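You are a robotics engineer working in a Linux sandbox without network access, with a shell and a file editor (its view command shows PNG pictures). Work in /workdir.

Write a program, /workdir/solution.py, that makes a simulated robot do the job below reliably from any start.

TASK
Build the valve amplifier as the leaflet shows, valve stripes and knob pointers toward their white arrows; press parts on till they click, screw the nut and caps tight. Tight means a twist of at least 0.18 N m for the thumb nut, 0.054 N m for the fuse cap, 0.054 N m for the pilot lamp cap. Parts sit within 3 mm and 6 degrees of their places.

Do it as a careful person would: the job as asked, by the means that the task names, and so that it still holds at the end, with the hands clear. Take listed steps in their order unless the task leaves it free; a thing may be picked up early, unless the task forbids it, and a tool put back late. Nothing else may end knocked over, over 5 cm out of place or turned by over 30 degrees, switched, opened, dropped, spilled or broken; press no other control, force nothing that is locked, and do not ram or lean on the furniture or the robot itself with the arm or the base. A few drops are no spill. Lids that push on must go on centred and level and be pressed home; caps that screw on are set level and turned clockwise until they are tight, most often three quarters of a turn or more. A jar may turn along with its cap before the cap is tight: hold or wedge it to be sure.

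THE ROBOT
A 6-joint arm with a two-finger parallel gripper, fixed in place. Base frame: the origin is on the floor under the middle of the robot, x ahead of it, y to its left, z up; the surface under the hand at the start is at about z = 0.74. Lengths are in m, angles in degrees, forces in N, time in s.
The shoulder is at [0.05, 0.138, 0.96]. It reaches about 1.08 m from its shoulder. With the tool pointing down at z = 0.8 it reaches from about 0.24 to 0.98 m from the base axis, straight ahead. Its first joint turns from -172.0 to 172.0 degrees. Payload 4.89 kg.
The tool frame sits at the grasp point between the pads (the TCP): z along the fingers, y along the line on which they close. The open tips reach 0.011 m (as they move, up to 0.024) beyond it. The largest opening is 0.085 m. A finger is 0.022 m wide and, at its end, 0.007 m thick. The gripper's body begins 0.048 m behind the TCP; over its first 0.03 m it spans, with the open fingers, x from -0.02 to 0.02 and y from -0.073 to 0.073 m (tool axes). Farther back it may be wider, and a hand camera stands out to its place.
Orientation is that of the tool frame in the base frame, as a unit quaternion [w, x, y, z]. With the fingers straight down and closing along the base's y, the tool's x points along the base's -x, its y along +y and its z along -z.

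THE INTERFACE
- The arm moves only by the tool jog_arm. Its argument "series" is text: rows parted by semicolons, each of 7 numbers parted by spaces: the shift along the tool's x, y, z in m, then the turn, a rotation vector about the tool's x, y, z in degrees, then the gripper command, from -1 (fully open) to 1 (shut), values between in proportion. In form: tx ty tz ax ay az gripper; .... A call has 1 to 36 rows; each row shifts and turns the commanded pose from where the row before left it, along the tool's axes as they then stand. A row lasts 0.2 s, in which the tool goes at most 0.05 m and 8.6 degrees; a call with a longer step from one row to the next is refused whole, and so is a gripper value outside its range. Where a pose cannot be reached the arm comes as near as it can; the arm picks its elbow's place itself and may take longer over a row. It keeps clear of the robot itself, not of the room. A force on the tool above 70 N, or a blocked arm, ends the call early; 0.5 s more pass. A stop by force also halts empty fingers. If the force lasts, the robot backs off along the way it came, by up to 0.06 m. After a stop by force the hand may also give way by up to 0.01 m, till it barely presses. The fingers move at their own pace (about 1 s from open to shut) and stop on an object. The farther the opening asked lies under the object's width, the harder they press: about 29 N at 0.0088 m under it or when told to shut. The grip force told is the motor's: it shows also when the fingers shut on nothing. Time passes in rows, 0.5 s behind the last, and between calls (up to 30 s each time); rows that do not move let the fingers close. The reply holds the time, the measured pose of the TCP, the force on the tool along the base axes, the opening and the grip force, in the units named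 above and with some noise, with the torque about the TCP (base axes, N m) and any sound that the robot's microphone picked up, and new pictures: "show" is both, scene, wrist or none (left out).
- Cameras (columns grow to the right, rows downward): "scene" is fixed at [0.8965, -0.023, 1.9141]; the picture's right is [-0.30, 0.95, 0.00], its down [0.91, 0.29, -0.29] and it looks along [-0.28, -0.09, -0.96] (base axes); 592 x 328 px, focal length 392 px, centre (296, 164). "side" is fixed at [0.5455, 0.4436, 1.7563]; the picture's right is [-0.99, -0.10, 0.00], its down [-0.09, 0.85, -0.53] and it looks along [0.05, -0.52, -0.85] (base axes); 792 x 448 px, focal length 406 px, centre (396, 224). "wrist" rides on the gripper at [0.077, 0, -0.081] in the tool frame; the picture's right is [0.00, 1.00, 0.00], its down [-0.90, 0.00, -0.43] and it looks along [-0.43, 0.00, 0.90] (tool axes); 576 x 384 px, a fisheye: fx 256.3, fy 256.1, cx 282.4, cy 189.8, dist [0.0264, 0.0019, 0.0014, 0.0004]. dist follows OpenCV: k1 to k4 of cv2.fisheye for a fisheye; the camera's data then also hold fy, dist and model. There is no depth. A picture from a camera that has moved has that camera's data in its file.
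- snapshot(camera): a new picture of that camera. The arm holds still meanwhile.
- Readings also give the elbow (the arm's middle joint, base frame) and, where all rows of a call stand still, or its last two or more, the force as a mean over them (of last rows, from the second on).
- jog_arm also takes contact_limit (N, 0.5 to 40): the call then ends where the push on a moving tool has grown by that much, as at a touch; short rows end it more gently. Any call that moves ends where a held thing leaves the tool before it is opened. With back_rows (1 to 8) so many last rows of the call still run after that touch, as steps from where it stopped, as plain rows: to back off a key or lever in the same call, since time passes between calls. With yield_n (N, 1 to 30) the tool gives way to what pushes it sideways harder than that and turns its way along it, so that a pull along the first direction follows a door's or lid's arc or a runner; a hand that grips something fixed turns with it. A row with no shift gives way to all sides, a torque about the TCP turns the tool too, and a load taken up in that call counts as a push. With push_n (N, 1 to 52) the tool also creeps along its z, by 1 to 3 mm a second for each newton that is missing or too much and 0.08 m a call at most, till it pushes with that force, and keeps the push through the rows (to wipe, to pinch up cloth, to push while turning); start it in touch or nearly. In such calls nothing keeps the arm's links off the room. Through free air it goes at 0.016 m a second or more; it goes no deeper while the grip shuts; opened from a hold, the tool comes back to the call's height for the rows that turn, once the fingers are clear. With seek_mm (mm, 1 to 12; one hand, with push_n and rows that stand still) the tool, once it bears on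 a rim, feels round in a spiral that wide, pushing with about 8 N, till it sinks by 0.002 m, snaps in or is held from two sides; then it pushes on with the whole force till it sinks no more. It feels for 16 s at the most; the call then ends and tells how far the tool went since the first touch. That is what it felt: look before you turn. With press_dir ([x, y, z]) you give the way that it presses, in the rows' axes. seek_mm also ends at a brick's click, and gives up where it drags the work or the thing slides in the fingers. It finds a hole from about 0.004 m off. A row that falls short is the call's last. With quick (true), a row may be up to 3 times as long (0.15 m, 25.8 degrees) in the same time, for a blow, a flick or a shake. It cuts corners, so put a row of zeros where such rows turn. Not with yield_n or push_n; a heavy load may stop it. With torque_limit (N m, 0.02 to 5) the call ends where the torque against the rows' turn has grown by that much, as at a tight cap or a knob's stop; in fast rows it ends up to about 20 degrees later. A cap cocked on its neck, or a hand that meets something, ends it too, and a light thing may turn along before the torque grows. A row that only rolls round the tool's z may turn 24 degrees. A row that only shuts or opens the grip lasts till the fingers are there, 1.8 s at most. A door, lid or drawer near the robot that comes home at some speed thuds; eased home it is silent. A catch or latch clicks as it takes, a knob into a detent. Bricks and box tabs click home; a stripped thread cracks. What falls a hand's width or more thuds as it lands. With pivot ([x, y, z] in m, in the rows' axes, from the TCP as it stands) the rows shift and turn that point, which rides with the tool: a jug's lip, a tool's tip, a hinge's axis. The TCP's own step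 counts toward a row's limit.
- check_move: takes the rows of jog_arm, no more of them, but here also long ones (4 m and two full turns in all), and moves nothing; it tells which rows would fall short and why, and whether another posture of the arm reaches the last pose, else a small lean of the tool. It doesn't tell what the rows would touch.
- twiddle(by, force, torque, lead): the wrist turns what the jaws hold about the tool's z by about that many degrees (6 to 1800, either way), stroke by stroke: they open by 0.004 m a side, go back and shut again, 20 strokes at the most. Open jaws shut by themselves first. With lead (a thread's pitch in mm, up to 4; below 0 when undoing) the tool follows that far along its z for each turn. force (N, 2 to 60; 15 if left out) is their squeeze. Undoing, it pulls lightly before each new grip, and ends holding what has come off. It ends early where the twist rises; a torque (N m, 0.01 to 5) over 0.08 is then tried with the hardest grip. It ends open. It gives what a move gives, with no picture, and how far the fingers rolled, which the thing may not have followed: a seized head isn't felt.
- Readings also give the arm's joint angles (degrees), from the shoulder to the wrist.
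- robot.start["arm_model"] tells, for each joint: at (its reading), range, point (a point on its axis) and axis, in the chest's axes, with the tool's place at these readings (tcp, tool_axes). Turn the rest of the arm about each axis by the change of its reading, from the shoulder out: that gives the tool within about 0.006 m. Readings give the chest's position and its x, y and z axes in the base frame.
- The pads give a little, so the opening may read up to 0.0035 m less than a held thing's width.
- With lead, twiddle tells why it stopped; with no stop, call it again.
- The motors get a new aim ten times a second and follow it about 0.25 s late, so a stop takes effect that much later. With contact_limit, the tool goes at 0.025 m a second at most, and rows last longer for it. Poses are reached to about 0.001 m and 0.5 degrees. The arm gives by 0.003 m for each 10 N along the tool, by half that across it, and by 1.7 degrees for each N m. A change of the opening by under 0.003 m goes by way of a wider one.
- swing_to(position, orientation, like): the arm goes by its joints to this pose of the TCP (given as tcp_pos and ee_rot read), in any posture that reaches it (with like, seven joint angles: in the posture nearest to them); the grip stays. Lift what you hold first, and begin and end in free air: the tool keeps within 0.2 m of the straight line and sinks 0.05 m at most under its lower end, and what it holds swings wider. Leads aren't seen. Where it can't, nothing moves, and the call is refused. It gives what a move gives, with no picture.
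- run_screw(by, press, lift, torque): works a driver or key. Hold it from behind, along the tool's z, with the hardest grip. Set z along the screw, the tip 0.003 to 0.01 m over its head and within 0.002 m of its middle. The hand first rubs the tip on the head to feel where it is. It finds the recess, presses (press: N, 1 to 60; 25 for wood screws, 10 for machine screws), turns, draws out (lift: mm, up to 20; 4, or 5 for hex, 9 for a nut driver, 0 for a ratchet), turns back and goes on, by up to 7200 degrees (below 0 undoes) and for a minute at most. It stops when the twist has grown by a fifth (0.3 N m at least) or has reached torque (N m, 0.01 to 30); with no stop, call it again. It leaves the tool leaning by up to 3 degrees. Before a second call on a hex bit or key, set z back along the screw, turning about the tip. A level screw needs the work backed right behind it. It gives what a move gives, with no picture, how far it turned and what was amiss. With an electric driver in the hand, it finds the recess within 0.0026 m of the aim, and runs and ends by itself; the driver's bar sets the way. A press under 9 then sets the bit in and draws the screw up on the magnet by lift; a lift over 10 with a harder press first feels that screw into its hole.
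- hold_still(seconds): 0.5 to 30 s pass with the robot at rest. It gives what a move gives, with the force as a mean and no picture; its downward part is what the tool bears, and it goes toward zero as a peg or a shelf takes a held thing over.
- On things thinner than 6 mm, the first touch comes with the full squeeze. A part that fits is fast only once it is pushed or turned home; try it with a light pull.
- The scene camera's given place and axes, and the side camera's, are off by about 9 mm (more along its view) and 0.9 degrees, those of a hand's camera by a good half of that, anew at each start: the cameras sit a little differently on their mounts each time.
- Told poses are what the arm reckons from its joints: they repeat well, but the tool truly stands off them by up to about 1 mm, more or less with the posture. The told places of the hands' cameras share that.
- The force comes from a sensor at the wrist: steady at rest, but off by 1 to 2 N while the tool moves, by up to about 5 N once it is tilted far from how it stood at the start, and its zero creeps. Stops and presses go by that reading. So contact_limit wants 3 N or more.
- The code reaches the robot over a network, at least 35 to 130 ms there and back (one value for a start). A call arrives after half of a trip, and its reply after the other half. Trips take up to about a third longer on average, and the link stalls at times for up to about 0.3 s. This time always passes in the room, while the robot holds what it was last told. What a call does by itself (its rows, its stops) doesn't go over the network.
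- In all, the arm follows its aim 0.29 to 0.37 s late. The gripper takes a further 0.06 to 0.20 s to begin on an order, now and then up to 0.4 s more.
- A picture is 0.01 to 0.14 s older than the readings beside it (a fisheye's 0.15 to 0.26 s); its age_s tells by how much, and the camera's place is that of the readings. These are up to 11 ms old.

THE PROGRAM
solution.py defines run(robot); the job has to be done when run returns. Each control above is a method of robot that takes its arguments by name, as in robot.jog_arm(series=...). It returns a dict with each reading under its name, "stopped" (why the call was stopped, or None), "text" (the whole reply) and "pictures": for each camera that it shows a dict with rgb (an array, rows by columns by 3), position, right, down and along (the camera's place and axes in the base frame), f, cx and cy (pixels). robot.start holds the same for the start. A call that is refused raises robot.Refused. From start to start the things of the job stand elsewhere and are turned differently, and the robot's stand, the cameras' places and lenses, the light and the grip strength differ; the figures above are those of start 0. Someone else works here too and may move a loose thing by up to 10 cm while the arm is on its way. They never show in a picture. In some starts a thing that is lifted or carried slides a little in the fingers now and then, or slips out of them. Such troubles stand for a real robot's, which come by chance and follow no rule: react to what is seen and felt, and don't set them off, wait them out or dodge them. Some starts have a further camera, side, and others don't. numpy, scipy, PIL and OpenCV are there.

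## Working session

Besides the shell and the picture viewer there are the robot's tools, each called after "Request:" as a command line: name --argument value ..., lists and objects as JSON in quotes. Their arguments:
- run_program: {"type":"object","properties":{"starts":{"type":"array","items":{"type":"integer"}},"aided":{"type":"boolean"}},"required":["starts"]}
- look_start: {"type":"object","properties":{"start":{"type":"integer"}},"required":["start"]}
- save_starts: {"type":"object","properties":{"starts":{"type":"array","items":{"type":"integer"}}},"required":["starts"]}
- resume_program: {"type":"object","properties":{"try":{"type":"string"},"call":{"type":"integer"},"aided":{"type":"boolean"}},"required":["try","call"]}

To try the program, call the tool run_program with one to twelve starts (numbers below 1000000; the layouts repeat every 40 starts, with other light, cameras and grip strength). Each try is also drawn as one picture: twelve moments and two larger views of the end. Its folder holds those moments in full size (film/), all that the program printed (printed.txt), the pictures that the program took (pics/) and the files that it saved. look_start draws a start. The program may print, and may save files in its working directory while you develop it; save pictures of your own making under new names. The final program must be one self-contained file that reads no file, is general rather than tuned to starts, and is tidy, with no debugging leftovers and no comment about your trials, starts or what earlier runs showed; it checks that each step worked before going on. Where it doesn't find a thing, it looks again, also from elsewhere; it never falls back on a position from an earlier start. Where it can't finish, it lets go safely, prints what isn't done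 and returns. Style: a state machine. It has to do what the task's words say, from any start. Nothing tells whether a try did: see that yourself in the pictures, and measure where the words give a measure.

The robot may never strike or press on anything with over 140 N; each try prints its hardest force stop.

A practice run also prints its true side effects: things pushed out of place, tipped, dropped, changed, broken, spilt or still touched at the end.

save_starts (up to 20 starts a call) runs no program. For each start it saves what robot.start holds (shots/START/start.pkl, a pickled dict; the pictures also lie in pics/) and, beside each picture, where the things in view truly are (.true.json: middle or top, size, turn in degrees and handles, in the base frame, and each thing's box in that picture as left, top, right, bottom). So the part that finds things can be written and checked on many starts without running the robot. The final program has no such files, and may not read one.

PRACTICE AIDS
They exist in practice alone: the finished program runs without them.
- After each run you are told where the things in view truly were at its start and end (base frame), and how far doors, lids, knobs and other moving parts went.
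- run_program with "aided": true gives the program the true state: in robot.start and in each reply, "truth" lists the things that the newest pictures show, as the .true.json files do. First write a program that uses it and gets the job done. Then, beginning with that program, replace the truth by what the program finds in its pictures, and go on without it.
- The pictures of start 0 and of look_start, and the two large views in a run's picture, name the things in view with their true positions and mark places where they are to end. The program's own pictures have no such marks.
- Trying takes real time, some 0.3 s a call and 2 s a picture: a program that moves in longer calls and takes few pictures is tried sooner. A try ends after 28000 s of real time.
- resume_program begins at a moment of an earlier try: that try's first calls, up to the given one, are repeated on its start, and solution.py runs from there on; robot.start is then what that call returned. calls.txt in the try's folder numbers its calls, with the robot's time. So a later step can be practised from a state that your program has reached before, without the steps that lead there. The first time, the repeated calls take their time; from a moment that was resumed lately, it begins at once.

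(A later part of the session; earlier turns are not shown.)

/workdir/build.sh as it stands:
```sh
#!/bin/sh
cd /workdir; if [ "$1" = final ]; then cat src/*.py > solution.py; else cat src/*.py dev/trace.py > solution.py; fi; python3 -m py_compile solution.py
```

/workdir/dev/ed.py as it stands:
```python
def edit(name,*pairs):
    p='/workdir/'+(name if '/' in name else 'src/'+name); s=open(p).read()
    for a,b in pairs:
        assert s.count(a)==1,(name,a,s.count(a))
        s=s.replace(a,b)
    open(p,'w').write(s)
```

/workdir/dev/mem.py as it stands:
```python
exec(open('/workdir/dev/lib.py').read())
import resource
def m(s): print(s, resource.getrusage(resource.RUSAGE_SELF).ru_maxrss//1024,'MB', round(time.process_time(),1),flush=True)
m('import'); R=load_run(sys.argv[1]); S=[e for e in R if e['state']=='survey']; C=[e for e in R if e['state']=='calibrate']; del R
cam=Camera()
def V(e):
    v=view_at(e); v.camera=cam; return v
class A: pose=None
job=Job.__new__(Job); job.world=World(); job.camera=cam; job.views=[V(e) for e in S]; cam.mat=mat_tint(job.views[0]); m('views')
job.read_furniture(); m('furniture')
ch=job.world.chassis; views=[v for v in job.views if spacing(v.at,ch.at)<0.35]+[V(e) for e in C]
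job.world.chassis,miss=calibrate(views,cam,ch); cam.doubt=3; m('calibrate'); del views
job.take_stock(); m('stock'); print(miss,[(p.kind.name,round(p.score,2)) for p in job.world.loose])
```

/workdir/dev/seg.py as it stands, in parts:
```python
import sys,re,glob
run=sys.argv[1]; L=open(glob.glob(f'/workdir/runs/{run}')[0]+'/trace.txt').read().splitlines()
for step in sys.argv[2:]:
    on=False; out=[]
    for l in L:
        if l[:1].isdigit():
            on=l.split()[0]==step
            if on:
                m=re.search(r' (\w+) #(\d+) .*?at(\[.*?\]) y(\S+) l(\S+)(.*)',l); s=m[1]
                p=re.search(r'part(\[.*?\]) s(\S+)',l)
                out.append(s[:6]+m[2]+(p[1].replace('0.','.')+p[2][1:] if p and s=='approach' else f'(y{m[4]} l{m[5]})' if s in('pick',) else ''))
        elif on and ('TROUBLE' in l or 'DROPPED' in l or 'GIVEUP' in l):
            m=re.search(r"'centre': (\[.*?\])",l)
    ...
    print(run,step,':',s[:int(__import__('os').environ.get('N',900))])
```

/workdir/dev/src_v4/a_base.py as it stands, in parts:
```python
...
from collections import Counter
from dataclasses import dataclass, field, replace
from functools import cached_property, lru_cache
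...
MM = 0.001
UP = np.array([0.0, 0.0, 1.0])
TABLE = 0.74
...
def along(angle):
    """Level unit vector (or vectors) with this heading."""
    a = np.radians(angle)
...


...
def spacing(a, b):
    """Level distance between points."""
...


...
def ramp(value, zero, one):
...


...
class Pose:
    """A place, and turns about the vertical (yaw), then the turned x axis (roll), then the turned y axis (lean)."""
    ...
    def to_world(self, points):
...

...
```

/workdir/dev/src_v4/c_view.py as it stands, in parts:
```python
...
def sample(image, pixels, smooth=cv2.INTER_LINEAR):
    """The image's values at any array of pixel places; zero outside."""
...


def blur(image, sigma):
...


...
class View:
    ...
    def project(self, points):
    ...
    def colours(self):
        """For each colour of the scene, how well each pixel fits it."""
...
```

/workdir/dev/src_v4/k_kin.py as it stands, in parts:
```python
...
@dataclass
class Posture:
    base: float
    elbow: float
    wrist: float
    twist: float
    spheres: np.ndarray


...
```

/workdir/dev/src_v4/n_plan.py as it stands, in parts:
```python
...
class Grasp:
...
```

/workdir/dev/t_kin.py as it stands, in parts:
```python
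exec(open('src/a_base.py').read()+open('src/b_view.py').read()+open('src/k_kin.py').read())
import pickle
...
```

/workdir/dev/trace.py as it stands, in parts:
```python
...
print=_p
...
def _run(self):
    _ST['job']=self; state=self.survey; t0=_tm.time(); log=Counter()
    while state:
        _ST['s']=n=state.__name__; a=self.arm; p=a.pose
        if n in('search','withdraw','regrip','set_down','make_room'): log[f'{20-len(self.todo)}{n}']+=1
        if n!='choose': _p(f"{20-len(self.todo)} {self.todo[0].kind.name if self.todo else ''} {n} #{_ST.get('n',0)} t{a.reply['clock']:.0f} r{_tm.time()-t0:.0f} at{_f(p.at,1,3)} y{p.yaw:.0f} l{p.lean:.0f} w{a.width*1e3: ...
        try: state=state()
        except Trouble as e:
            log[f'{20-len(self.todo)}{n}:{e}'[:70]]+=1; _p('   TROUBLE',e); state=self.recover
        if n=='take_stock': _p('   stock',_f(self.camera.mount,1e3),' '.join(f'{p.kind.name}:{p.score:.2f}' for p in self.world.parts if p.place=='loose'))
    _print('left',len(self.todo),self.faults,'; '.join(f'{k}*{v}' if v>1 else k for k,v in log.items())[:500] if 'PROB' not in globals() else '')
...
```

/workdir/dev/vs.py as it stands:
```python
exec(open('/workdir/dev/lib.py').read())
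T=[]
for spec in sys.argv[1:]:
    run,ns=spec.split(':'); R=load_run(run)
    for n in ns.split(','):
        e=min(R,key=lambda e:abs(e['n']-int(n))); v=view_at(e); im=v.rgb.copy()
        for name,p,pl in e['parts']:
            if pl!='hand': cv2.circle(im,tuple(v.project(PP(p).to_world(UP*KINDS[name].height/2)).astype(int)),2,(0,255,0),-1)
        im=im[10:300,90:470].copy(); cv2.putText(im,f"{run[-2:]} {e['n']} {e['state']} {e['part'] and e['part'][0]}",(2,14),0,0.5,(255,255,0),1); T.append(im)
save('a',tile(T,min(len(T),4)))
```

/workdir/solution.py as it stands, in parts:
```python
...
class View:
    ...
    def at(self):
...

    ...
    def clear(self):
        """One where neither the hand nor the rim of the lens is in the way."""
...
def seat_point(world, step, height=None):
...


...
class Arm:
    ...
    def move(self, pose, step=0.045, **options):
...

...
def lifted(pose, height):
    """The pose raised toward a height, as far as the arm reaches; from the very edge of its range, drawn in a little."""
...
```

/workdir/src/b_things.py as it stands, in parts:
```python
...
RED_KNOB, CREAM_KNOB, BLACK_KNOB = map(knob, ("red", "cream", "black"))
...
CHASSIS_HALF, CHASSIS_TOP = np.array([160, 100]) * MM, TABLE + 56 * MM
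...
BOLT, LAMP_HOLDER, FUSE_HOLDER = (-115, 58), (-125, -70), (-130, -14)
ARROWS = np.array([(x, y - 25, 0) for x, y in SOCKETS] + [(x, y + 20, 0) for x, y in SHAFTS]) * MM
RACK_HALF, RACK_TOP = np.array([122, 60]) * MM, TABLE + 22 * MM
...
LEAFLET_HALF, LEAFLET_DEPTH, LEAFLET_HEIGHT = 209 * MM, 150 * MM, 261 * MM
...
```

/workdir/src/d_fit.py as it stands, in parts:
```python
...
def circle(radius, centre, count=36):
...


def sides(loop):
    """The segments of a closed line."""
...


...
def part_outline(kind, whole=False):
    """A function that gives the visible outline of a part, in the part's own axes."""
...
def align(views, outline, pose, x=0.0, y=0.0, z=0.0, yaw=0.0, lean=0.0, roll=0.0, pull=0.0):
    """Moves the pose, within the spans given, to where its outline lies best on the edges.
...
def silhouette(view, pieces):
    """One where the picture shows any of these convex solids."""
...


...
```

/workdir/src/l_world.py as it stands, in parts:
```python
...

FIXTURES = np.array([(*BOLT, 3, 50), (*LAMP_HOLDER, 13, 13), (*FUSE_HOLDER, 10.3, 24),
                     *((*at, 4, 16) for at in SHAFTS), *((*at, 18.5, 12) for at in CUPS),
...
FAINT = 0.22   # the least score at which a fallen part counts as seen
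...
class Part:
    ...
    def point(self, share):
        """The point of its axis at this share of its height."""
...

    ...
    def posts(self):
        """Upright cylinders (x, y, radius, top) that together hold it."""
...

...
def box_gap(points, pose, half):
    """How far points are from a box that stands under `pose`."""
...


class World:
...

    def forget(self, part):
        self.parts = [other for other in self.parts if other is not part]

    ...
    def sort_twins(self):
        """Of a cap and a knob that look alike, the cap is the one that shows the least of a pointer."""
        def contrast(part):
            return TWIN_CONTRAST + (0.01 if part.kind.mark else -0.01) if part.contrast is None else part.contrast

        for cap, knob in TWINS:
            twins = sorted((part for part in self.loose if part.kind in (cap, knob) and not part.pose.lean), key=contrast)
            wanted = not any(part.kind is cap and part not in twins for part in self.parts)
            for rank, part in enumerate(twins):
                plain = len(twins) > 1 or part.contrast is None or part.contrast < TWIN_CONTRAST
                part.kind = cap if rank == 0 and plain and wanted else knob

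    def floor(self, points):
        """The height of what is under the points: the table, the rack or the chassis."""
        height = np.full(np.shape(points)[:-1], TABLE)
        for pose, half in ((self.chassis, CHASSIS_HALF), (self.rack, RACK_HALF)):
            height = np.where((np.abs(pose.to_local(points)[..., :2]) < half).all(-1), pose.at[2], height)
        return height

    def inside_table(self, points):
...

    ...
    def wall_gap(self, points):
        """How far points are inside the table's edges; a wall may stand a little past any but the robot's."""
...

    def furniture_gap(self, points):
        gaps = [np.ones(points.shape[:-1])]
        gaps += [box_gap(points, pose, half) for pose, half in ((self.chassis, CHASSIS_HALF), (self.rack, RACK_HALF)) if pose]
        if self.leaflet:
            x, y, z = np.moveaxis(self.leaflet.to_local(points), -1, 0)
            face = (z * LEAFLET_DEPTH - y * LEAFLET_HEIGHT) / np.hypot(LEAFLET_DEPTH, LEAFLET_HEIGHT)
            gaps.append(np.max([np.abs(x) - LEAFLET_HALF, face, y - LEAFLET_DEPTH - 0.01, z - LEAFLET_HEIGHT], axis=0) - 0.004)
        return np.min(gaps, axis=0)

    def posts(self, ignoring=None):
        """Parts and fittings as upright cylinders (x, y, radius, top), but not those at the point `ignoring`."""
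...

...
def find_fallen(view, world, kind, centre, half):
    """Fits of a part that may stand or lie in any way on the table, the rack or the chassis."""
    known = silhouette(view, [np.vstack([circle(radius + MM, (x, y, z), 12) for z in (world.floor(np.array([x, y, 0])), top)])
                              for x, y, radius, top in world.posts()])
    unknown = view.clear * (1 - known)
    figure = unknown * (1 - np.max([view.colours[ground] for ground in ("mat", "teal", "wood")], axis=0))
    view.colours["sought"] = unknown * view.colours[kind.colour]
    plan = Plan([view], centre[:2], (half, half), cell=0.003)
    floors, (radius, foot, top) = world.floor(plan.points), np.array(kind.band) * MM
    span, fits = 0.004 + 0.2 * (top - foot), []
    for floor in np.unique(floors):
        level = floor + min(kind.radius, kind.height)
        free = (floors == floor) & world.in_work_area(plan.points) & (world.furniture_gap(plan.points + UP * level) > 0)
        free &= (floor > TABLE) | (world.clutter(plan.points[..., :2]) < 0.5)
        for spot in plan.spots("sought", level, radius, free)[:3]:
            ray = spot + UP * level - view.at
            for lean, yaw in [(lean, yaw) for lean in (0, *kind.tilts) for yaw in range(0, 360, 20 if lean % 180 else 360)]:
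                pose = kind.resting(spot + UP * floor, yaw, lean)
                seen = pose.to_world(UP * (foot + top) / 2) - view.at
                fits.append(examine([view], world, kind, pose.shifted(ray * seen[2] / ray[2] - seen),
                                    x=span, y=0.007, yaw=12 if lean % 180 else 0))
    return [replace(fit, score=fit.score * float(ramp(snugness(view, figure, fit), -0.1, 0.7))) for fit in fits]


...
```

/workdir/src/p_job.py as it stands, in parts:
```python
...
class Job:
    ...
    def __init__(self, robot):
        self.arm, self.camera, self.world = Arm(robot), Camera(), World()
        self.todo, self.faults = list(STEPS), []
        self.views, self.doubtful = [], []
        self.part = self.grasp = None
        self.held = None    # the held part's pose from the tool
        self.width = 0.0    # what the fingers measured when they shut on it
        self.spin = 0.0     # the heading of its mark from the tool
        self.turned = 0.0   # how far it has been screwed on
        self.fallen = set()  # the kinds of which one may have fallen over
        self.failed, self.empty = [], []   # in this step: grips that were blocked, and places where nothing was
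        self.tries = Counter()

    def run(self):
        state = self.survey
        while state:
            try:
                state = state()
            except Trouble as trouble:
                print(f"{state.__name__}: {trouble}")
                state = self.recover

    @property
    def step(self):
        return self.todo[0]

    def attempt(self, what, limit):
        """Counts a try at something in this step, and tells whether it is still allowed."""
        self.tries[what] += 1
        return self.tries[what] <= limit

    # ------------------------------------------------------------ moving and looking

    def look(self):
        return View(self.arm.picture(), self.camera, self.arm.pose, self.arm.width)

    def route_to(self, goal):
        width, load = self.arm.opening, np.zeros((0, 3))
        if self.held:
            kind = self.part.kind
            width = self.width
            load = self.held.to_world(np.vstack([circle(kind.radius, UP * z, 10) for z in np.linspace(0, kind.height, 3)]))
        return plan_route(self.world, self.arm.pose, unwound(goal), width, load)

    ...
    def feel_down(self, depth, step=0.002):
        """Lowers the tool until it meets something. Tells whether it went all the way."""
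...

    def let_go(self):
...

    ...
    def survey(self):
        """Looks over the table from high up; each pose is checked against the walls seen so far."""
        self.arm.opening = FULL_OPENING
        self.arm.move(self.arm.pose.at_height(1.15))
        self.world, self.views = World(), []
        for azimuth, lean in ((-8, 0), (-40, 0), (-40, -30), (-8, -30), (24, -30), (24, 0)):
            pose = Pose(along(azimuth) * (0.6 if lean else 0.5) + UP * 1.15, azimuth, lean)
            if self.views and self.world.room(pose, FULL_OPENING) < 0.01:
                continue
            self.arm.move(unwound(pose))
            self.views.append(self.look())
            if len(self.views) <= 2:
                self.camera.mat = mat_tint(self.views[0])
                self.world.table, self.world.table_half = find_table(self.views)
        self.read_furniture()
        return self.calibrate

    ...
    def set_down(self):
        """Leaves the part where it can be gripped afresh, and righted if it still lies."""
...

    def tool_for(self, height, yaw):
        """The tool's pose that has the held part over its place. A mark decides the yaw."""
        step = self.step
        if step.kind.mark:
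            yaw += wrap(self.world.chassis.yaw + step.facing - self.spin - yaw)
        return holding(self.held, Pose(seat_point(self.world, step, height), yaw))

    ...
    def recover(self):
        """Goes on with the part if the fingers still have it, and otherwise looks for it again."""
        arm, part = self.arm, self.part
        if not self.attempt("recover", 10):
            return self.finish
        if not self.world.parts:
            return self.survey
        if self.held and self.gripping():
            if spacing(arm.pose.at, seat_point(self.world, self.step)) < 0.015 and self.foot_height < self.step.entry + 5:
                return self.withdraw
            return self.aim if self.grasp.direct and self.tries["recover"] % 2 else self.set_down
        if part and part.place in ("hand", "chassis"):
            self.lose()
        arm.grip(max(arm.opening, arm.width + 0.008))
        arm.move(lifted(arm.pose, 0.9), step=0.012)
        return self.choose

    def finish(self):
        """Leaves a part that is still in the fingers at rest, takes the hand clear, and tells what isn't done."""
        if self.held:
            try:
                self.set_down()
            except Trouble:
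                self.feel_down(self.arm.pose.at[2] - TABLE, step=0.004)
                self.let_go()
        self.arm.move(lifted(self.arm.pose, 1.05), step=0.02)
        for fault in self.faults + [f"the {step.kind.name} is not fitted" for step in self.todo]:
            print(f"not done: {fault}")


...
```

```bash
cd /workdir && python3 - <<'E'
exec(open('/workdir/dev/ed.py').read())
edit('p_job.py',
("""                state = self.recover

    @property
    def step(self):
""","""                state = self.report if state == self.finish else self.recover

    @property
    def step(self):
"""),
("""        \"\"\"Looks over the table from high up; each pose is checked against the walls seen so far.\"\"\"
""","""        \"\"\"Looks over the table from high up, each time from other places, keeping off the walls seen so far.\"\"\"
"""),
("""        for azimuth, lean in ((-8, 0), (-40, 0), (-40, -30), (-8, -30), (24, -30), (24, 0)):
            pose = Pose(along(azimuth) * (0.6 if lean else 0.5) + UP * 1.15, azimuth, lean)
""","""        aside = (0, -8, 8)[self.tries["recover"] % 3]
        for azimuth, lean in np.array([(-8, 0), (-40, 0), (-40, -30), (-8, -30), (24, -30), (24, 0)]) + (aside, 0):
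            pose = Pose(along(azimuth) * (0.6 if lean else 0.5) + UP * 1.15, azimuth, lean)
"""),
("""    def tool_for(self, height, yaw):
""","""    @property
    def on_fitting(self):
        \"\"\"Whether the held part has been started on its fitting.\"\"\"
        over = spacing(self.arm.pose.at, seat_point(self.world, self.step)) < 0.015
        return over and self.foot_height < self.step.entry + 5

    def tool_for(self, height, yaw):
"""),
("""            if spacing(arm.pose.at, seat_point(self.world, self.step)) < 0.015 and self.foot_height < self.step.entry + 5:
""","""            if self.on_fitting:
"""),
("""        \"\"\"Leaves a part that is still in the fingers at rest, takes the hand clear, and tells what isn't done.\"\"\"
        if self.held:
            try:
                self.set_down()
            except Trouble:
                self.feel_down(self.arm.pose.at[2] - TABLE, step=0.004)
                self.let_go()
        self.arm.move(lifted(self.arm.pose, 1.05), step=0.02)
        for fault""","""        \"\"\"Leaves a part that is still in the fingers at rest, and takes the hand clear.\"\"\"
        if self.held and not self.on_fitting:
            with suppress(Trouble):
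                self.set_down()
        if self.held:
            self.feel_down(self.arm.pose.at[2] - TABLE, step=0.004)
            self.let_go()
        self.arm.move(lifted(self.arm.pose, 1.05), step=0.02)
        return self.report

    def report(self):
        for fault"""))
edit('a_base.py',("from dataclasses","from contextlib import suppress\nfrom dataclasses"))
edit('dev/trace.py',("state=self.recover","state=self.report if n=='finish' else self.recover"))
E
./build.sh final; awk 'length>120{print FILENAME":"FNR": "$0}' src/*.py; python3 - <<'E'
import ast,re,collections
s=open('/workdir/solution.py').read(); t=ast.parse(s)
words=collections.Counter(re.findall(r'[A-Za-z_]\w*',s))
names=set()
for n in ast.walk(t):
    if isinstance(n,(ast.FunctionDef,ast.ClassDef)): names.add(n.name)
    elif isinstance(n,ast.Name) and isinstance(n.ctx,ast.Store): names.add(n.id)
    elif isinstance(n,ast.Attribute) and isinstance(n.ctx,ast.Store): names.add(n.attr)
    elif isinstance(n,ast.alias): names.add(n.asname or n.name)
print('once:',[n for n in names if words[n]<2])
for f in ast.walk(t):
    if isinstance(f,ast.FunctionDef):
        st={n.id for n in ast.walk(f) if isinstance(n,ast.Name) and isinstance(n.ctx,ast.Store)}|{a.arg for a in f.args.args}
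        ld={n.id for n in ast.walk(f) if isinstance(n,ast.Name) and isinstance(n.ctx,ast.Load)}
        if st-ld-{'_','self'}: print(f.name,st-ld-{'_'})
E
```

```text
src/b_things.py:127:     *(Step(kind, spot, 16, 4, "click", 90) for kind, spot in zip((RED_KNOB, CREAM_KNOB, CREAM_KNOB, BLACK_KNOB), SHAFTS)),
src/e_find.py:168:             return np.concatenate([*((view.project(arrows[numbers]) - pixels).ravel() for view, numbers, pixels in sights),
src/e_find.py:189:         return np.r_[((view.project(pose(x).to_world(ARROWS[numbers])) - pixels) * weights[:, None]).ravel(), 0.5 * x[2]]
src/k_kin.py:26:                        [(-38, -38, 78), (38, 38, 140)], [(-98, -20, 74), (-38, 20, 125)], [(38, -25, 85), (58, 25, 140)]]) * MM
src/l_world.py:84:             twins = sorted((part for part in self.loose if part.kind in (cap, knob) and not part.pose.lean), key=contrast)
src/l_world.py:103:         self.bare = plan.points[(blur(mat * seen, 5) > 0.93) & (self.inside_table(plan.points) > 0.04)][::5] + UP * TABLE
src/l_world.py:123:         gaps += [box_gap(points, pose, half) for pose, half in ((self.chassis, CHASSIS_HALF), (self.rack, RACK_HALF)) if pose]
src/l_world.py:127:             gaps.append(np.max([np.abs(x) - LEAFLET_HALF, face, y - LEAFLET_DEPTH - 0.01, z - LEAFLET_HEIGHT], axis=0) - 0.004)
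src/l_world.py:136:         return np.vstack([np.zeros((0, 4)), *(rows for at, rows in things if ignoring is None or spacing(at, ignoring) > 0.008)])
src/l_world.py:142:         return np.min([to_posts.min(-1, initial=1.0), self.furniture_gap(points), self.wall_gap(points) + 0.008], axis=0)
src/l_world.py:198:     known = silhouette(view, [np.vstack([circle(radius + MM, (x, y, z), 12) for z in (world.floor(np.array([x, y, 0])), top)])
src/l_world.py:212:             for lean, yaw in [(lean, yaw) for lean in (0, *kind.tilts) for yaw in range(0, 360, 20 if lean % 180 else 360)]:
src/l_world.py:249:         bare = [sample(view.colours["mat"], view.project(circle(0.005, part.point(0.5)))).mean() > 0.8 for view in showing]
src/n_plan.py:68:             return Grasp(pose, opening, False), cost + ramp(abs(joints.twist), 140, 170) + 2 * ramp(joints.elbow, 28, 15)
src/n_plan.py:142:     """The pose raised toward a height, as far as the arm reaches; from the very edge of its range, drawn in a little."""
src/n_plan.py:158:         turns = [drawn_in(pose.at_height(height), (home - pose.at) * [inward, inward, 0]) if inward else pose for pose in ends]
src/p_job.py:55:             load = self.held.to_world(np.vstack([circle(kind.radius, UP * z, 10) for z in np.linspace(0, kind.height, 3)]))
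src/p_job.py:472:         pose, score = align([view], part_outline(part.kind), Pose(part.pose.at, view.tool.yaw), y=0.001, z=0.008, pull=0.03)
once: []
```

```bash
cd /workdir && python3 - <<'E'
exec(open('/workdir/dev/ed.py').read())
edit('b_things.py',("""90) for kind, spot in zip((RED_KNOB,""","""90)
      for kind, spot in zip((RED_KNOB,"""))
edit('e_find.py',("""            return np.concatenate([*((view.project(arrows[numbers]) - pixels).ravel() for view, numbers, pixels in sights),
                                   x[3:6] / 0.05, [(x[8] - CHASSIS_TOP) / MM * 3]])
""","""            errors = [(view.project(arrows[numbers]) - pixels).ravel() for view, numbers, pixels in sights]
            return np.concatenate([*errors, x[3:6] / 0.05, [(x[8] - CHASSIS_TOP) / MM * 3]])
"""),
("""        return np.r_[((view.project(pose(x).to_world(ARROWS[numbers])) - pixels) * weights[:, None]).ravel(), 0.5 * x[2]]
""","""        errors = view.project(pose(x).to_world(ARROWS[numbers])) - pixels
        return np.r_[(errors * weights[:, None]).ravel(), 0.5 * x[2]]
"""))
edit('k_kin.py',("""                       [(-38, -38, 78), (38, 38, 140)], [(-98, -20, 74), (-38, 20, 125)], [(38, -25, 85), (58, 25, 140)]]) * MM
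""","""                       [(-38, -38, 78), (38, 38, 140)], [(-98, -20, 74), (-38, 20, 125)],
                       [(38, -25, 85), (58, 25, 140)]]) * MM
"""),
("""class Posture:
""","""class Posture:
    \"\"\"Angles of four of the joints, and spheres (x, y, z, radius) that together hold the arm.\"\"\"
"""))
edit('l_world.py',("""            twins = sorted((part for part in self.loose if part.kind in (cap, knob) and not part.pose.lean), key=contrast)
""","""            twins = [part for part in self.loose if part.kind in (cap, knob) and not part.pose.lean]
"""),
("for rank, part in enumerate(twins):","for rank, part in enumerate(sorted(twins, key=contrast)):"),
("""        self.bare = plan.points[(blur(mat * seen, 5) > 0.93) & (self.inside_table(plan.points) > 0.04)][::5] + UP * TABLE
""","""        bare = (blur(mat * seen, 5) > 0.93) & (self.inside_table(plan.points) > 0.04)
        self.bare = plan.points[bare][::5] + UP * TABLE
"""),
("""        gaps = [np.ones(points.shape[:-1])]
        gaps += [box_gap(points, pose, half) for pose, half in ((self.chassis, CHASSIS_HALF), (self.rack, RACK_HALF)) if pose]
""","""        gaps = [np.ones(points.shape[:-1]), *(box_gap(points, pose, half) for pose, half in self.boxes)]
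"""),
("""        for pose, half in ((self.chassis, CHASSIS_HALF), (self.rack, RACK_HALF)):
""","""        for pose, half in self.boxes:
"""),
("""    def forget(self, part):
""","""    @property
    def boxes(self):
        \"\"\"The chassis and the rack, as far as they have been found, each with half its sides.\"\"\"
        return [(pose, half) for pose, half in ((self.chassis, CHASSIS_HALF), (self.rack, RACK_HALF)) if pose]

    def forget(self, part):
"""),
("""            gaps.append(np.max([np.abs(x) - LEAFLET_HALF, face, y - LEAFLET_DEPTH - 0.01, z - LEAFLET_HEIGHT], axis=0) - 0.004)
""","""            limits = [np.abs(x) - LEAFLET_HALF, face, y - LEAFLET_DEPTH - 0.01, z - LEAFLET_HEIGHT]
            gaps.append(np.max(limits, axis=0) - 0.004)
"""),
("""        return np.vstack([np.zeros((0, 4)), *(rows for at, rows in things if ignoring is None or spacing(at, ignoring) > 0.008)])
""","""        kept = [rows for at, rows in things if ignoring is None or spacing(at, ignoring) > 0.008]
        return np.vstack([np.zeros((0, 4)), *kept])
"""),
("""        return np.min([to_posts.min(-1, initial=1.0), self.furniture_gap(points), self.wall_gap(points) + 0.008], axis=0)
""","""        gaps = [to_posts.min(-1, initial=1.0), self.furniture_gap(points), self.wall_gap(points) + 0.008]
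        return np.min(gaps, axis=0)
"""),
("""    known = silhouette(view, [np.vstack([circle(radius + MM, (x, y, z), 12) for z in (world.floor(np.array([x, y, 0])), top)])
                              for x, y, radius, top in world.posts()])
    unknown = view.clear * (1 - known)
""","""    def corners(x, y, radius, top):
        return np.vstack([circle(radius + MM, (x, y, z), 12) for z in (world.floor(np.array([x, y, 0])), top)])

    unknown = view.clear * (1 - silhouette(view, [corners(*post) for post in world.posts()]))
"""),
("""    span, fits = 0.004 + 0.2 * (top - foot), []
""","""    attitudes = [(lean, yaw) for lean in (0, *kind.tilts) for yaw in range(0, 360, 20 if lean % 180 else 360)]
    span, fits = 0.004 + 0.2 * (top - foot), []
"""),
("""            for lean, yaw in [(lean, yaw) for lean in (0, *kind.tilts) for yaw in range(0, 360, 20 if lean % 180 else 360)]:
""","""            for lean, yaw in attitudes:
"""),
("""        bare = [sample(view.colours["mat"], view.project(circle(0.005, part.point(0.5)))).mean() > 0.8 for view in showing]
""","""        middle = circle(0.005, part.point(0.5))
        bare = [sample(view.colours["mat"], view.project(middle)).mean() > 0.8 for view in showing]
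"""),
("""* MM


FAINT""","""* MM
FAINT"""),
("""FIXTURES = np.array([(*BOLT""","""# The fittings on the chassis, as upright cylinders (x, y, radius, top).
FIXTURES = np.array([(*BOLT"""))
edit('n_plan.py',("""            return Grasp(pose, opening, False), cost + ramp(abs(joints.twist), 140, 170) + 2 * ramp(joints.elbow, 28, 15)
""","""            strain = ramp(abs(joints.twist), 140, 170) + 2 * ramp(joints.elbow, 28, 15)
            return Grasp(pose, opening, False), cost + strain
"""),
("as far as the arm reaches; from the very edge of its range, drawn in a little.","as far as the arm reaches; at the edge of its range, drawn in a little."),
("""* [inward, inward, 0]) if inward else pose for pose in ends]
""","""* [inward, inward, 0]) if inward else pose
                 for pose in ends]
"""))
edit('p_job.py',("""            kind = self.part.kind
            width = self.width
            load = self.held.to_world(np.vstack([circle(kind.radius, UP * z, 10) for z in np.linspace(0, kind.height, 3)]))
""","""            kind = self.part.kind
            shell = np.vstack([circle(kind.radius, UP * z, 10) for z in np.linspace(0, kind.height, 3)])
            width, load = self.width, self.held.to_world(shell)
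"""),
("""        pose, score = align([view], part_outline(part.kind), Pose(part.pose.at, view.tool.yaw), y=0.001, z=0.008, pull=0.03)
""","""        expected = Pose(part.pose.at, view.tool.yaw)
        pose, score = align([view], part_outline(part.kind), expected, y=0.001, z=0.008, pull=0.03)
"""),
("""        self.part = self.grasp = None
        self.held = None    # the held part's pose from the tool
        self.width = 0.0    # what the fingers measured when they shut on it
        self.spin = 0.0     # the heading of its mark from the tool
        self.turned = 0.0   # how far it has been screwed on
        self.fallen = set()  # the kinds of which one may have fallen over
        self.failed, self.empty = [], []   # in this step: grips that were blocked, and places where nothing was
""","""        self.part = self.grasp = None
        self.held = None      # the held part's pose from the tool
        self.width = 0.0      # what the fingers measured when they shut on it
        self.spin = 0.0       # the heading of its mark from the tool
        self.turned = 0.0     # how far it has been screwed on
        self.fallen = set()   # the kinds of which one may have fallen over
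        self.failed = []      # the grips that were blocked in this step
        self.empty = []       # the places where the part was sought in vain in this step
"""))
E
awk 'length>120{print FILENAME":"FNR": "$0}' src/*.py; ./build.sh && python3 dev/mem.py 028_start43 | tail -2
```

```text
stock 394 MB 21.8
0.10441457132932896 [('transformer', 0.82), ('shield', 0.78), ('capacitor', 0.7), ('fuse cap', 0.69), ('thumb nut', 0.65), ('cream knob', 0.65), ('lamp cap', 0.63), ('capacitor', 0.61), ('cream knob', 0.59), ('red knob', 0.52), ('black knob', 0.52), ('shield', 0.49)]
```

Request:
run_program --starts '[82,45,46,47,48,52,53,74]'

```text
start 82: the program ran to its end; ended at 1158 s after 414 calls; force stops 0; side effects: none; picture: runs/029_start82/film.png
truly, at the start (base frame, m): amplifier chassis middle [0.711, -0.056, 0.793], turned -87.0 degrees; ring transformer middle [0.87, -0.381, 0.755], turned 174.0 degrees; clamping washer middle [0.727, 0.28, 0.773], turned -80.0 degrees; rectifier valve middle [0.715, 0.343, 0.802], turned -60.0 degrees; power valve middle [0.794, 0.292, 0.794], turned -95.0 degrees; power valve middle [0.782, 0.355, 0.794], turned -50.0 degrees; small valve middle [0.817, 0.166, 0.783], turned -105.0 degrees; small valve middle [0.75, 0.154, 0.783], turned -70.0 degrees; valve shield middle [0.852, -0.553, 0.772], turned -156.0 degrees; valve shield middle [0.815, -0.292, 0.772], turned 151.0 degrees; can capacitor middle [0.486, -0.53, 0.765], turned 80.0 degrees; can capacitor middle [0.633, -0.582, 0.765], turned 132.0 degrees; red knob middle [0.739, -0.427, 0.75], turned -141.0 degrees; cream knob middle [0.485, -0.219, 0.75], turned 121.0 degrees; cream knob middle [0.622, -0.344, 0.75], turned -132.0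 degrees; black knob middle [0.551, -0.337, 0.75], turned 128.0 degrees
truly, at the end (base frame, m): amplifier chassis middle [0.71, -0.056, 0.793], turned -87.0 degrees; ring transformer middle [0.763, 0.062, 0.812], turned 68.0 degrees; clamping washer middle [0.763, 0.061, 0.828], turned -137.0 degrees; rectifier valve middle [0.775, -0.018, 0.84], turned -86.0 degrees; power valve middle [0.778, -0.093, 0.832], turned -87.0 degrees; power valve middle [0.781, -0.168, 0.832], turned -88.0 degrees; small valve middle [0.714, -0.18, 0.821], turned -87.0 degrees; small valve middle [0.711, -0.112, 0.821], turned -87.0 degrees; valve shield middle [0.714, -0.18, 0.829], turned 159.0 degrees; valve shield middle [0.711, -0.112, 0.829], turned -180.0 degrees; can capacitor middle [0.703, 0.012, 0.821], turned -160.0 degrees; can capacitor middle [0.708, -0.048, 0.821], turned 132.0 degrees; red knob middle [0.64, -0.004, 0.81], turned -88.0 degrees; cream knob middle [0.643, -0.064, 0.81], turned -88.0 degrees; cream knob middle [0.645, -0.124, 0.81], turned -88.0 degrees; black knob middle [0.648, -0.184, 0.81], turned -85.0 degrees
left 0 [] 12set_down; 19set_down

start 45: the program ran to its end; ended at 751 s after 222 calls; force stops 0; side effects: none; picture: runs/029_start45/film.png
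truly, at the start (base frame, m): amplifier chassis middle [0.74, -0.249, 0.793], turned -92.0 degrees; ring transformer middle [0.676, -0.53, 0.755], turned -1.0 degrees; clamping washer middle [0.611, 0.087, 0.773], turned -56.0 degrees; fuse middle [0.646, 0.033, 0.768], turned -56.0 degrees; rectifier valve middle [0.575, 0.14, 0.802], turned -36.0 degrees; power valve middle [0.667, 0.124, 0.794], turned -71.0 degrees; power valve middle [0.632, 0.177, 0.794], turned -26.0 degrees; small valve middle [0.739, 0.018, 0.783], turned -81.0 degrees; small valve middle [0.682, -0.02, 0.783], turned -46.0 degrees; valve shield middle [0.56, -0.718, 0.772], turned 142.0 degrees; valve shield middle [0.873, -0.634, 0.772], turned 141.0 degrees; can capacitor middle [0.503, -0.355, 0.765], turned -19.0 degrees; can capacitor middle [0.48, -0.51, 0.765], turned 15.0 degrees; red knob middle [0.665, -0.675, 0.75], turned 107.0 degrees; cream knob middle [0.536, -0.593, 0.75], turned 99.0 degrees; cream knob middle [0.663, -0.454, 0.75], turned 25.0 degrees
truly, at the end (base frame, m): amplifier chassis middle [0.74, -0.25, 0.793], turned -92.0 degrees; ring transformer middle [0.802, -0.137, 0.812], turned -91.0 degrees; clamping washer middle [0.801, -0.137, 0.828], turned -62.0 degrees; rectifier valve middle [0.575, 0.14, 0.802], turned -36.0 degrees; power valve middle [0.667, 0.124, 0.794], turned -71.0 degrees; power valve middle [0.632, 0.177, 0.794], turned -26.0 degrees; small valve middle [0.739, 0.018, 0.783], turned -81.0 degrees; small valve middle [0.682, -0.02, 0.783], turned -46.0 degrees; valve shield middle [0.56, -0.718, 0.772], turned 142.0 degrees; valve shield middle [0.873, -0.634, 0.772], turned 141.0 degrees; can capacitor middle [0.503, -0.355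, 0.765], turned -19.0 degrees; can capacitor middle [0.48, -0.51, 0.765], turned 15.0 degrees; red knob middle [0.665, -0.675, 0.75], turned 107.0 degrees; cream knob middle [0.536, -0.593, 0.75], turned 99.0 degrees; cream knob middle [0.663, -0.454, 0.75], turned 25.0 degrees; black knob middle [0.571, -0.437, 0.75], turned 20.0 degrees
left 14 [] 5set_down; 6search*41

start 46: the program ran to its end; ended at 1188 s after 413 calls; force stops 0; side effects: none; picture: runs/029_start46/film.png
truly, at the start (base frame, m): amplifier chassis middle [0.569, -0.153, 0.793], turned 15.0 degrees; ring transformer middle [0.894, -0.498, 0.755], turned -15.0 degrees; clamping washer middle [0.49, 0.17, 0.773], turned -68.0 degrees; fuse middle [0.514, 0.111, 0.768], turned -68.0 degrees; rectifier valve middle [0.466, 0.229, 0.802], turned -48.0 degrees; power valve middle [0.553, 0.195, 0.794], turned -83.0 degrees; power valve middle [0.529, 0.255, 0.794], turned -38.0 degrees; small valve middle [0.601, 0.076, 0.783], turned -93.0 degrees; small valve middle [0.537, 0.051, 0.783], turned -58.0 degrees; valve shield middle [0.685, -0.535, 0.772], turned -2.0 degrees; valve shield middle [0.729, -0.365, 0.772], turned -148.0 degrees; can capacitor middle [0.453, -0.547, 0.765], turned -167.0 degrees; can capacitor middle [0.648, -0.451, 0.765], turned 69.0 degrees; red knob middle [0.793, -0.516, 0.75], turned 78.0 degrees; cream knob middle [0.652, -0.637, 0.75], turned -8.0 degrees; cream knob middle [0.429, -0.382, 0.75], turned 86.0 degrees
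truly, at the end (base frame, m): amplifier chassis middle [0.569, -0.153, 0.793], turned 15.0 degrees; ring transformer middle [0.442, -0.126, 0.812], turned -60.0 degrees; clamping washer middle [0.442, -0.127, 0.828], turned -51.0 degrees; fuse middle [0.447, -0.2, 0.814], turned -99.0 degrees; rectifier valve middle [0.517, -0.098, 0.84], turned 15.0 degrees; power valve middle [0.59, -0.078, 0.832], turned 15.0 degrees; power valve middle [0.662, -0.059, 0.832], turned 15.0 degrees; small valve middle [0.689, -0.122, 0.821], turned 14.0 degrees; small valve middle [0.623, -0.14, 0.821], turned 15.0 degrees; valve shield middle [0.689, -0.122, 0.829], turned -2.0 degrees; valve shield middle [0.623, -0.14, 0.829], turned -178.0 degrees; can capacitor middle [0.504, -0.174, 0.821], turned -167.0 degrees; can capacitor middle [0.561, -0.157, 0.821], turned 39.0 degrees; red knob middle [0.533, -0.233, 0.81], turned 15.0 degrees; cream knob middle [0.649, -0.201, 0.81], turned 15.0 degrees; cream knob middle [0.591, -0.217, 0.81], turned 15.0 degrees
left 0 [] 0set_down; 2set_down; 5pick:the fingers did not close on the lamp cap

start 47: the program ran to its end; ended at 1290 s after 473 calls; force stops 0; side effects: none; picture: runs/029_start47/film.png
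truly, at the start (base frame, m): amplifier chassis middle [0.547, -0.033, 0.793], turned -179.0 degrees; ring transformer middle [0.646, -0.293, 0.755], turned -73.0 degrees; clamping washer middle [0.463, 0.254, 0.773], turned -66.0 degrees; fuse middle [0.489, 0.196, 0.768], turned -66.0 degrees; rectifier valve middle [0.437, 0.313, 0.802], turned -46.0 degrees; power valve middle [0.525, 0.282, 0.794], turned -81.0 degrees; power valve middle [0.499, 0.34, 0.794], turned -36.0 degrees; small valve middle [0.577, 0.165, 0.783], turned -91.0 degrees; small valve middle [0.515, 0.137, 0.783], turned -56.0 degrees; valve shield middle [0.544, -0.183, 0.772], turned -95.0 degrees; valve shield middle [0.54, -0.439, 0.772], turned -127.0 degrees; can capacitor middle [0.38, -0.422, 0.765], turned -93.0 degrees; can capacitor middle [0.591, -0.515, 0.765], turned -153.0 degrees; red knob middle [0.475, -0.276, 0.75], turned 126.0 degrees; cream knob middle [0.552, -0.377, 0.75], turned 3.0 degrees; cream knob middle [0.628, -0.454, 0.75], turned -157.0 degrees
truly, at the end (base frame, m): amplifier chassis middle [0.547, -0.033, 0.793], turned -178.0 degrees; ring transformer middle [0.663, -0.087, 0.812], turned -16.0 degrees; clamping washer middle [0.664, -0.088, 0.828], turned -129.0 degrees; rectifier valve middle [0.584, -0.098, 0.84], turned -178.0 degrees; power valve middle [0.509, -0.1, 0.832], turned -178.0 degrees; power valve middle [0.434, -0.102, 0.832], turned -180.0 degrees; small valve middle [0.423, -0.034, 0.821], turned -178.0 degrees; small valve middle [0.491, -0.033, 0.821], turned -180.0 degrees; valve shield middle [0.491, -0.033, 0.829], turned -95.0 degrees; valve shield middle [0.423, -0.034, 0.829], turned 128.0 degrees; can capacitor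 middle [0.615, -0.027, 0.821], turned -93.0 degrees; can capacitor middle [0.555, -0.031, 0.821], turned -168.0 degrees; red knob middle [0.6, 0.036, 0.81], turned -179.0 degrees; cream knob middle [0.48, 0.033, 0.81], turned -178.0 degrees; cream knob middle [0.54, 0.035, 0.81], turned -179.0 degrees; black knob middle [0.42, 0.032, 0.81], turned -179.0 degrees
left 0 [] 0aim:the part has slipped out of the fingers; 0search; 4regrip; 4withdraw; 6set_down; 10aim:the part has slipped out of the fingers; 10search; 10set_down*2

start 48: the program ran to its end; ended at 1057 s after 339 calls; force stops 0; side effects: none; picture: runs/029_start48/film.png
truly, at the start (base frame, m): amplifier chassis middle [0.788, -0.056, 0.793], turned -92.0 degrees; ring transformer middle [0.765, -0.407, 0.755], turned -164.0 degrees; clamping washer middle [0.711, 0.284, 0.773], turned -85.0 degrees; fuse middle [0.717, 0.22, 0.768], turned -85.0 degrees; rectifier valve middle [0.706, 0.348, 0.802], turned -65.0 degrees; power valve middle [0.779, 0.29, 0.794], turned -100.0 degrees; power valve middle [0.773, 0.353, 0.794], turned -55.0 degrees; small valve middle [0.79, 0.162, 0.783], turned -110.0 degrees; small valve middle [0.722, 0.156, 0.783], turned -75.0 degrees; valve shield middle [0.789, -0.534, 0.772], turned 132.0 degrees; valve shield middle [0.654, -0.27, 0.772], turned -59.0 degrees; can capacitor middle [0.784, -0.288, 0.765], turned 134.0 degrees; can capacitor middle [0.859, -0.308, 0.765], turned -78.0 degrees; red knob middle [0.465, -0.503, 0.75], turned 10.0 degrees; cream knob middle [0.671, -0.511, 0.75], turned 23.0 degrees; cream knob middle [0.856, -0.575, 0.75], turned -25.0 degrees
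truly, at the end (base frame, m): amplifier chassis middle [0.788, -0.056, 0.793], turned -92.0 degrees; ring transformer middle [0.85, 0.057, 0.812], turned 91.0 degrees; clamping washer middle [0.85, 0.057, 0.828], turned -59.0 degrees; rectifier valve middle [0.706, 0.348, 0.802], turned -65.0 degrees; power valve middle [0.779, 0.29, 0.794], turned -100.0 degrees; power valve middle [0.773, 0.353, 0.794], turned -55.0 degrees; small valve middle [0.79, 0.162, 0.783], turned -110.0 degrees; small valve middle [0.722, 0.156, 0.783], turned -75.0 degrees; valve shield middle [0.789, -0.534, 0.772], turned 132.0 degrees; valve shield middle [0.654, -0.27, 0.772], turned -59.0 degrees; can capacitor middle [0.786, 0.012, 0.821], turned 134.0 degrees; can capacitor middle [0.859, -0.308, 0.765], turned -78.0 degrees; red knob middle [0.721, 0.001, 0.81], turned -91.0 degrees; cream knob middle [0.72, -0.059, 0.81], turned -92.0 degrees; cream knob middle [0.718, -0.119, 0.81], turned -91.0 degrees; black knob middle [0.716, -0.179, 0.81], turned -91.0 degrees
left 8 [] 2search; 5set_down; 5search; 6set_down; 9search*11; 9set_down; 11set_down; 12approach:there is no free way*11

start 52: the program ran to its end; ended at 1213 s after 420 calls; force stops 0; side effects: none; picture: runs/029_start52/film.png
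truly, at the start (base frame, m): amplifier chassis middle [0.568, -0.181, 0.793], turned 158.0 degrees; ring transformer middle [0.916, -0.452, 0.755], turned 151.0 degrees; clamping washer middle [0.673, 0.185, 0.773], turned -118.0 degrees; rectifier valve middle [0.703, 0.242, 0.802], turned -98.0 degrees; power valve middle [0.733, 0.153, 0.794], turned -133.0 degrees; power valve middle [0.763, 0.21, 0.794], turned -88.0 degrees; small valve middle [0.673, 0.04, 0.783], turned -143.0 degrees; small valve middle [0.613, 0.072, 0.783], turned -108.0 degrees; valve shield middle [0.766, -0.525, 0.772], turned -46.0 degrees; valve shield middle [0.704, -0.436, 0.772], turned 93.0 degrees; can capacitor middle [0.553, -0.576, 0.765], turned -156.0 degrees; can capacitor middle [0.588, -0.385, 0.765], turned -50.0 degrees; red knob middle [0.621, -0.623, 0.75], turned 3.0 degrees; cream knob middle [0.629, -0.518, 0.75], turned -110.0 degrees; cream knob middle [0.536, -0.655, 0.75], turned 123.0 degrees; black knob middle [0.649, -0.421, 0.75], turned 139.0 degrees
truly, at the end (base frame, m): amplifier chassis middle [0.567, -0.181, 0.793], turned 158.0 degrees; ring transformer middle [0.653, -0.278, 0.812], turned 92.0 degrees; clamping washer middle [0.653, -0.277, 0.828], turned -114.0 degrees; rectifier valve middle [0.575, -0.255, 0.84], turned 158.0 degrees; power valve middle [0.506, -0.227, 0.832], turned 159.0 degrees; power valve middle [0.436, -0.2, 0.832], turned 159.0 degrees; small valve middle [0.453, -0.133, 0.821], turned 159.0 degrees; small valve middle [0.516, -0.158, 0.821], turned 158.0 degrees; valve shield middle [0.453, -0.133, 0.829], turned -31.0 degrees; valve shield middle [0.516, -0.158, 0.829], turned 108.0 degrees; can capacitor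 middle [0.575, -0.182, 0.821], turned -156.0 degrees; can capacitor middle [0.632, -0.202, 0.821], turned -50.0 degrees; red knob middle [0.643, -0.138, 0.81], turned 158.0 degrees; cream knob middle [0.588, -0.116, 0.81], turned 159.0 degrees; cream knob middle [0.532, -0.094, 0.81], turned 159.0 degrees; black knob middle [0.476, -0.071, 0.81], turned 158.0 degrees
left 0 [] 0set_down; 6set_down

start 53: the program ran to its end; ended at 1177 s after 437 calls; force stops 0; side effects: none; picture: runs/029_start53/film.png
truly, at the start (base frame, m): amplifier chassis middle [0.808, -0.17, 0.793], turned -90.0 degrees; ring transformer middle [0.894, -0.417, 0.755], turned -86.0 degrees; clamping washer middle [0.656, 0.206, 0.773], turned -95.0 degrees; fuse middle [0.65, 0.142, 0.768], turned -95.0 degrees; rectifier valve middle [0.661, 0.27, 0.802], turned -75.0 degrees; power valve middle [0.723, 0.2, 0.794], turned -110.0 degrees; power valve middle [0.729, 0.264, 0.794], turned -65.0 degrees; small valve middle [0.712, 0.073, 0.783], turned -120.0 degrees; small valve middle [0.645, 0.078, 0.783], turned -85.0 degrees; valve shield middle [0.693, -0.371, 0.772], turned 10.0 degrees; valve shield middle [0.782, -0.378, 0.772], turned -128.0 degrees; can capacitor middle [0.789, -0.623, 0.765], turned 116.0 degrees; can capacitor middle [0.786, -0.459, 0.765], turned -24.0 degrees; red knob middle [0.566, -0.423, 0.75], turned -169.0 degrees; cream knob middle [0.631, -0.154, 0.75], turned 101.0 degrees; cream knob middle [0.646, -0.487, 0.75], turned 120.0 degrees
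truly, at the end (base frame, m): amplifier chassis middle [0.807, -0.169, 0.793], turned -90.0 degrees; ring transformer middle [0.866, -0.054, 0.812], turned 168.0 degrees; clamping washer middle [0.866, -0.054, 0.828], turned -137.0 degrees; fuse middle [0.794, -0.039, 0.814], turned -110.0 degrees; rectifier valve middle [0.873, -0.134, 0.84], turned -90.0 degrees; power valve middle [0.874, -0.209, 0.832], turned -90.0 degrees; power valve middle [0.874, -0.284, 0.832], turned -90.0 degrees; small valve middle [0.806, -0.294, 0.821], turned -89.0 degrees; small valve middle [0.806, -0.226, 0.821], turned -90.0 degrees; valve shield middle [0.806, -0.226, 0.829], turned 25.0 degrees; valve shield middle [0.806, -0.294, 0.829], turned -143.0 degrees; can capacitor middle [0.805, -0.162, 0.821], turned 119.0 degrees; can capacitor middle [0.803, -0.102, 0.821], turned -24.0 degrees; red knob middle [0.739, -0.115, 0.81], turned -91.0 degrees; cream knob middle [0.74, -0.175, 0.81], turned -90.0 degrees; cream knob middle [0.74, -0.235, 0.81], turned -89.0 degrees
left 0 [] 0set_down; 2search; 5set_down; 6set_down; 9pick:the fingers did not close on the cream knob; 12set_down

start 74: the program ran to its end; ended at 1202 s after 426 calls; force stops 0; side effects: none; picture: runs/029_start74/film.png
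truly, at the start (base frame, m): amplifier chassis middle [0.708, -0.138, 0.793], turned -171.0 degrees; ring transformer middle [0.625, -0.361, 0.755], turned 121.0 degrees; clamping washer middle [0.602, 0.177, 0.773], turned -97.0 degrees; fuse middle [0.594, 0.113, 0.768], turned -97.0 degrees; rectifier valve middle [0.61, 0.24, 0.802], turned -77.0 degrees; power valve middle [0.67, 0.169, 0.794], turned -112.0 degrees; power valve middle [0.677, 0.232, 0.794], turned -67.0 degrees; small valve middle [0.654, 0.042, 0.783], turned -122.0 degrees; small valve middle [0.586, 0.05, 0.783], turned -87.0 degrees; valve shield middle [0.476, -0.329, 0.772], turned -166.0 degrees; valve shield middle [0.775, -0.368, 0.772], turned 66.0 degrees; can capacitor middle [0.884, -0.319, 0.765], turned -138.0 degrees; can capacitor middle [0.715, -0.53, 0.765], turned -24.0 degrees; red knob middle [0.607, -0.565, 0.75], turned -112.0 degrees; cream knob middle [0.928, -0.482, 0.75], turned -119.0 degrees; cream knob middle [0.744, -0.307, 0.75], turned -96.0 degrees
truly, at the end (base frame, m): amplifier chassis middle [0.708, -0.138, 0.793], turned -171.0 degrees; ring transformer middle [0.831, -0.177, 0.812], turned 75.0 degrees; clamping washer middle [0.831, -0.177, 0.828], turned -94.0 degrees; fuse middle [0.835, -0.105, 0.814], turned 8.0 degrees; rectifier valve middle [0.753, -0.198, 0.84], turned -170.0 degrees; power valve middle [0.679, -0.21, 0.832], turned -170.0 degrees; power valve middle [0.605, -0.221, 0.833], turned -165.0 degrees; small valve middle [0.654, 0.042, 0.783], turned -122.0 degrees; small valve middle [0.586, 0.05, 0.783], turned -87.0 degrees; valve shield middle [0.476, -0.329, 0.772], turned -166.0 degrees; valve shield middle [0.775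, -0.368, 0.772], turned 66.0 degrees; can capacitor middle [0.716, -0.135, 0.821], turned -168.0 degrees; can capacitor middle [0.775, -0.124, 0.821], turned -24.0 degrees; red knob middle [0.752, -0.063, 0.81], turned -171.0 degrees; cream knob middle [0.634, -0.081, 0.81], turned -171.0 degrees; cream knob middle [0.693, -0.072, 0.81], turned -170.0 degrees
left 5 [] 9set_down; 10set_down; 15aim:the power valve is not in the fingers as it was; 15search*41
```

```bash
cd /workdir && grep stock runs/029_start45/trace.txt runs/029_start48/trace.txt | grep -v take_; python3 dev/seg.py 029_start45 6; python3 dev/seg.py 029_start48 2 5 9 11 12 | cut -c1-500; awk '/^15 /{p=1} /search/{if(p&&c++>0)p=0} p' runs/029_start74/trace.txt | head -32| cut -c1-170; python3 dev/vs.py 029_start45:3,5,7,9
```

```text
runs/029_start45/trace.txt:   stock [6.4 -1.9 7.4 8.3 -4.7 14.5] transformer:0.77 lamp cap:0.67 thumb nut:0.65 capacitor:0.62 cream knob:0.57 red knob:0.56 capacitor:0.54 cream knob:0.51 cream knob:0.50
runs/029_start48/trace.txt:   stock [-2.4 -1.1 -8.9 1.6 -3.7 -9.7] capacitor:0.49 transformer:0.48 shield:0.45
029_start45 6 : approa139[.570 -.436 .740].61 search141x41 finish221 report222
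029_start48 2 : search59 approa61[.603 -.022 .740].69 pick63(y-2 l-0) aim69 insert71 screw75 releas78 check80
029_start48 5 : approa114[.875 -.370 .740].66 pick116(y49 l-12) set_do120 approa127[.675 -.380 .740].60 search129 approa131[.466 -.503 .740].55 approa133[.677 -.378 .740].46 pick135(y-47 l0) aim140 insert142 screw144 releas145 check147
029_start48 9 : search217x11 approa237[.858 -.574 .740].59 pick239(y-51 l-22) set_do244 approa251[.670 -.385 .740].65 pick253(y-71 l-0) aim257 insert259 press263 releas264 check266
029_start48 11 : approa286[.782 -.289 .740].65 pick289(y21 l-22) set_do295 approa302[.675 -.380 .740].70 pick304(y31 l-0) aim310 insert312 press314 releas315 check317
029_start48 12 : approa318[.861 -.307 .740].56 <there is no free way> approa320[.861 -.307 .740].56 <there is no free way> approa322[.861 -.307 .740].56 <there is no free way> approa324[.861 -.307 .740].56 <there is no free way> approa326[.861 -.307 .740].56 <there is no free way> approa328[.861 -.307 .740].56 <there is no free way> approa330[.861 -.307 .740].56 <there is no free way> approa332[.861 -.307 .740].56 <there is no free way> approa334[.861 -.307 .740].56 <there is no free way> approa
15 power valve approach #327 t954 r698 at[0.680 -0.209 0.916] y-80 l0 w39.6 part[0.678 0.234 0.747] s1.00
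      inspect_racked d[-0.3 -0.1 0.0] yaw0.1 lean0.0,0.0 s0.78
      inspect_racked d[0.5 -0.3 0.0] yaw0.0 lean0.0,0.0 s0.73
      mark -146.6 c0.37
15 power valve approach #329 t959 r701 at[0.678 0.233 0.877] y-10 l0 w45.5 part[0.678 0.234 0.747] s1.00
      inspect_racked d[-0.1 0.1 0.0] yaw0.0 lean0.0,0.0 s0.78
      inspect_racked d[-0.1 0.1 0.0] yaw0.0 lean0.0,0.0 s0.71
      mark -177.2 c0.70
15 power valve pick #331 t963 r704 at[0.678 0.233 0.877] y20 l-0 w45.5 part[0.678 0.234 0.747] s1.00
      settle n3 e[-0.8 -0.5 0.3] -0.0 -0.0
      down 45.1 went[0.3 0.3 -45.0]
15 power valve aim #337 t973 r709 at[0.677 0.234 0.862] y20 l-0 w27.5 h-18.5 held[0.5 -0.0 -84.8]
   TROUBLE the power valve is not in the fingers as it was
15 power valve recover #339 t980 r714 at[0.606 -0.220 0.906] y-84 l-0 w27.5 h24.8 held[0.5 -0.0 -84.8]
15 power valve search #341 t983 r715 at[0.606 -0.220 0.905] y-84 l-0 w35.3
15 power valve approach #353 t1014 r732 at[0.581 0.032 0.991] y-71 l0 w85.1 part[0.607 -0.224 0.784] s0.46
15 power valve approach #421 t1191 r825 at[0.797 -0.365 0.992] y-97 l0 w85.1 part[0.603 -0.219 0.784] s0.42
15 power valve finish #425 t1201 r831 at[0.752 -0.006 0.991] y-0 l-0 w85.1
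15 power valve report #426 t1202 r832 at[0.752 -0.006 1.050] y-0 l-0 w85.1
not done: the power valve is not fitted
not done: the small valve is not fitted
not done: the small valve is not fitted
not done: the shield is not fitted
not done: the shield is not fitted
```

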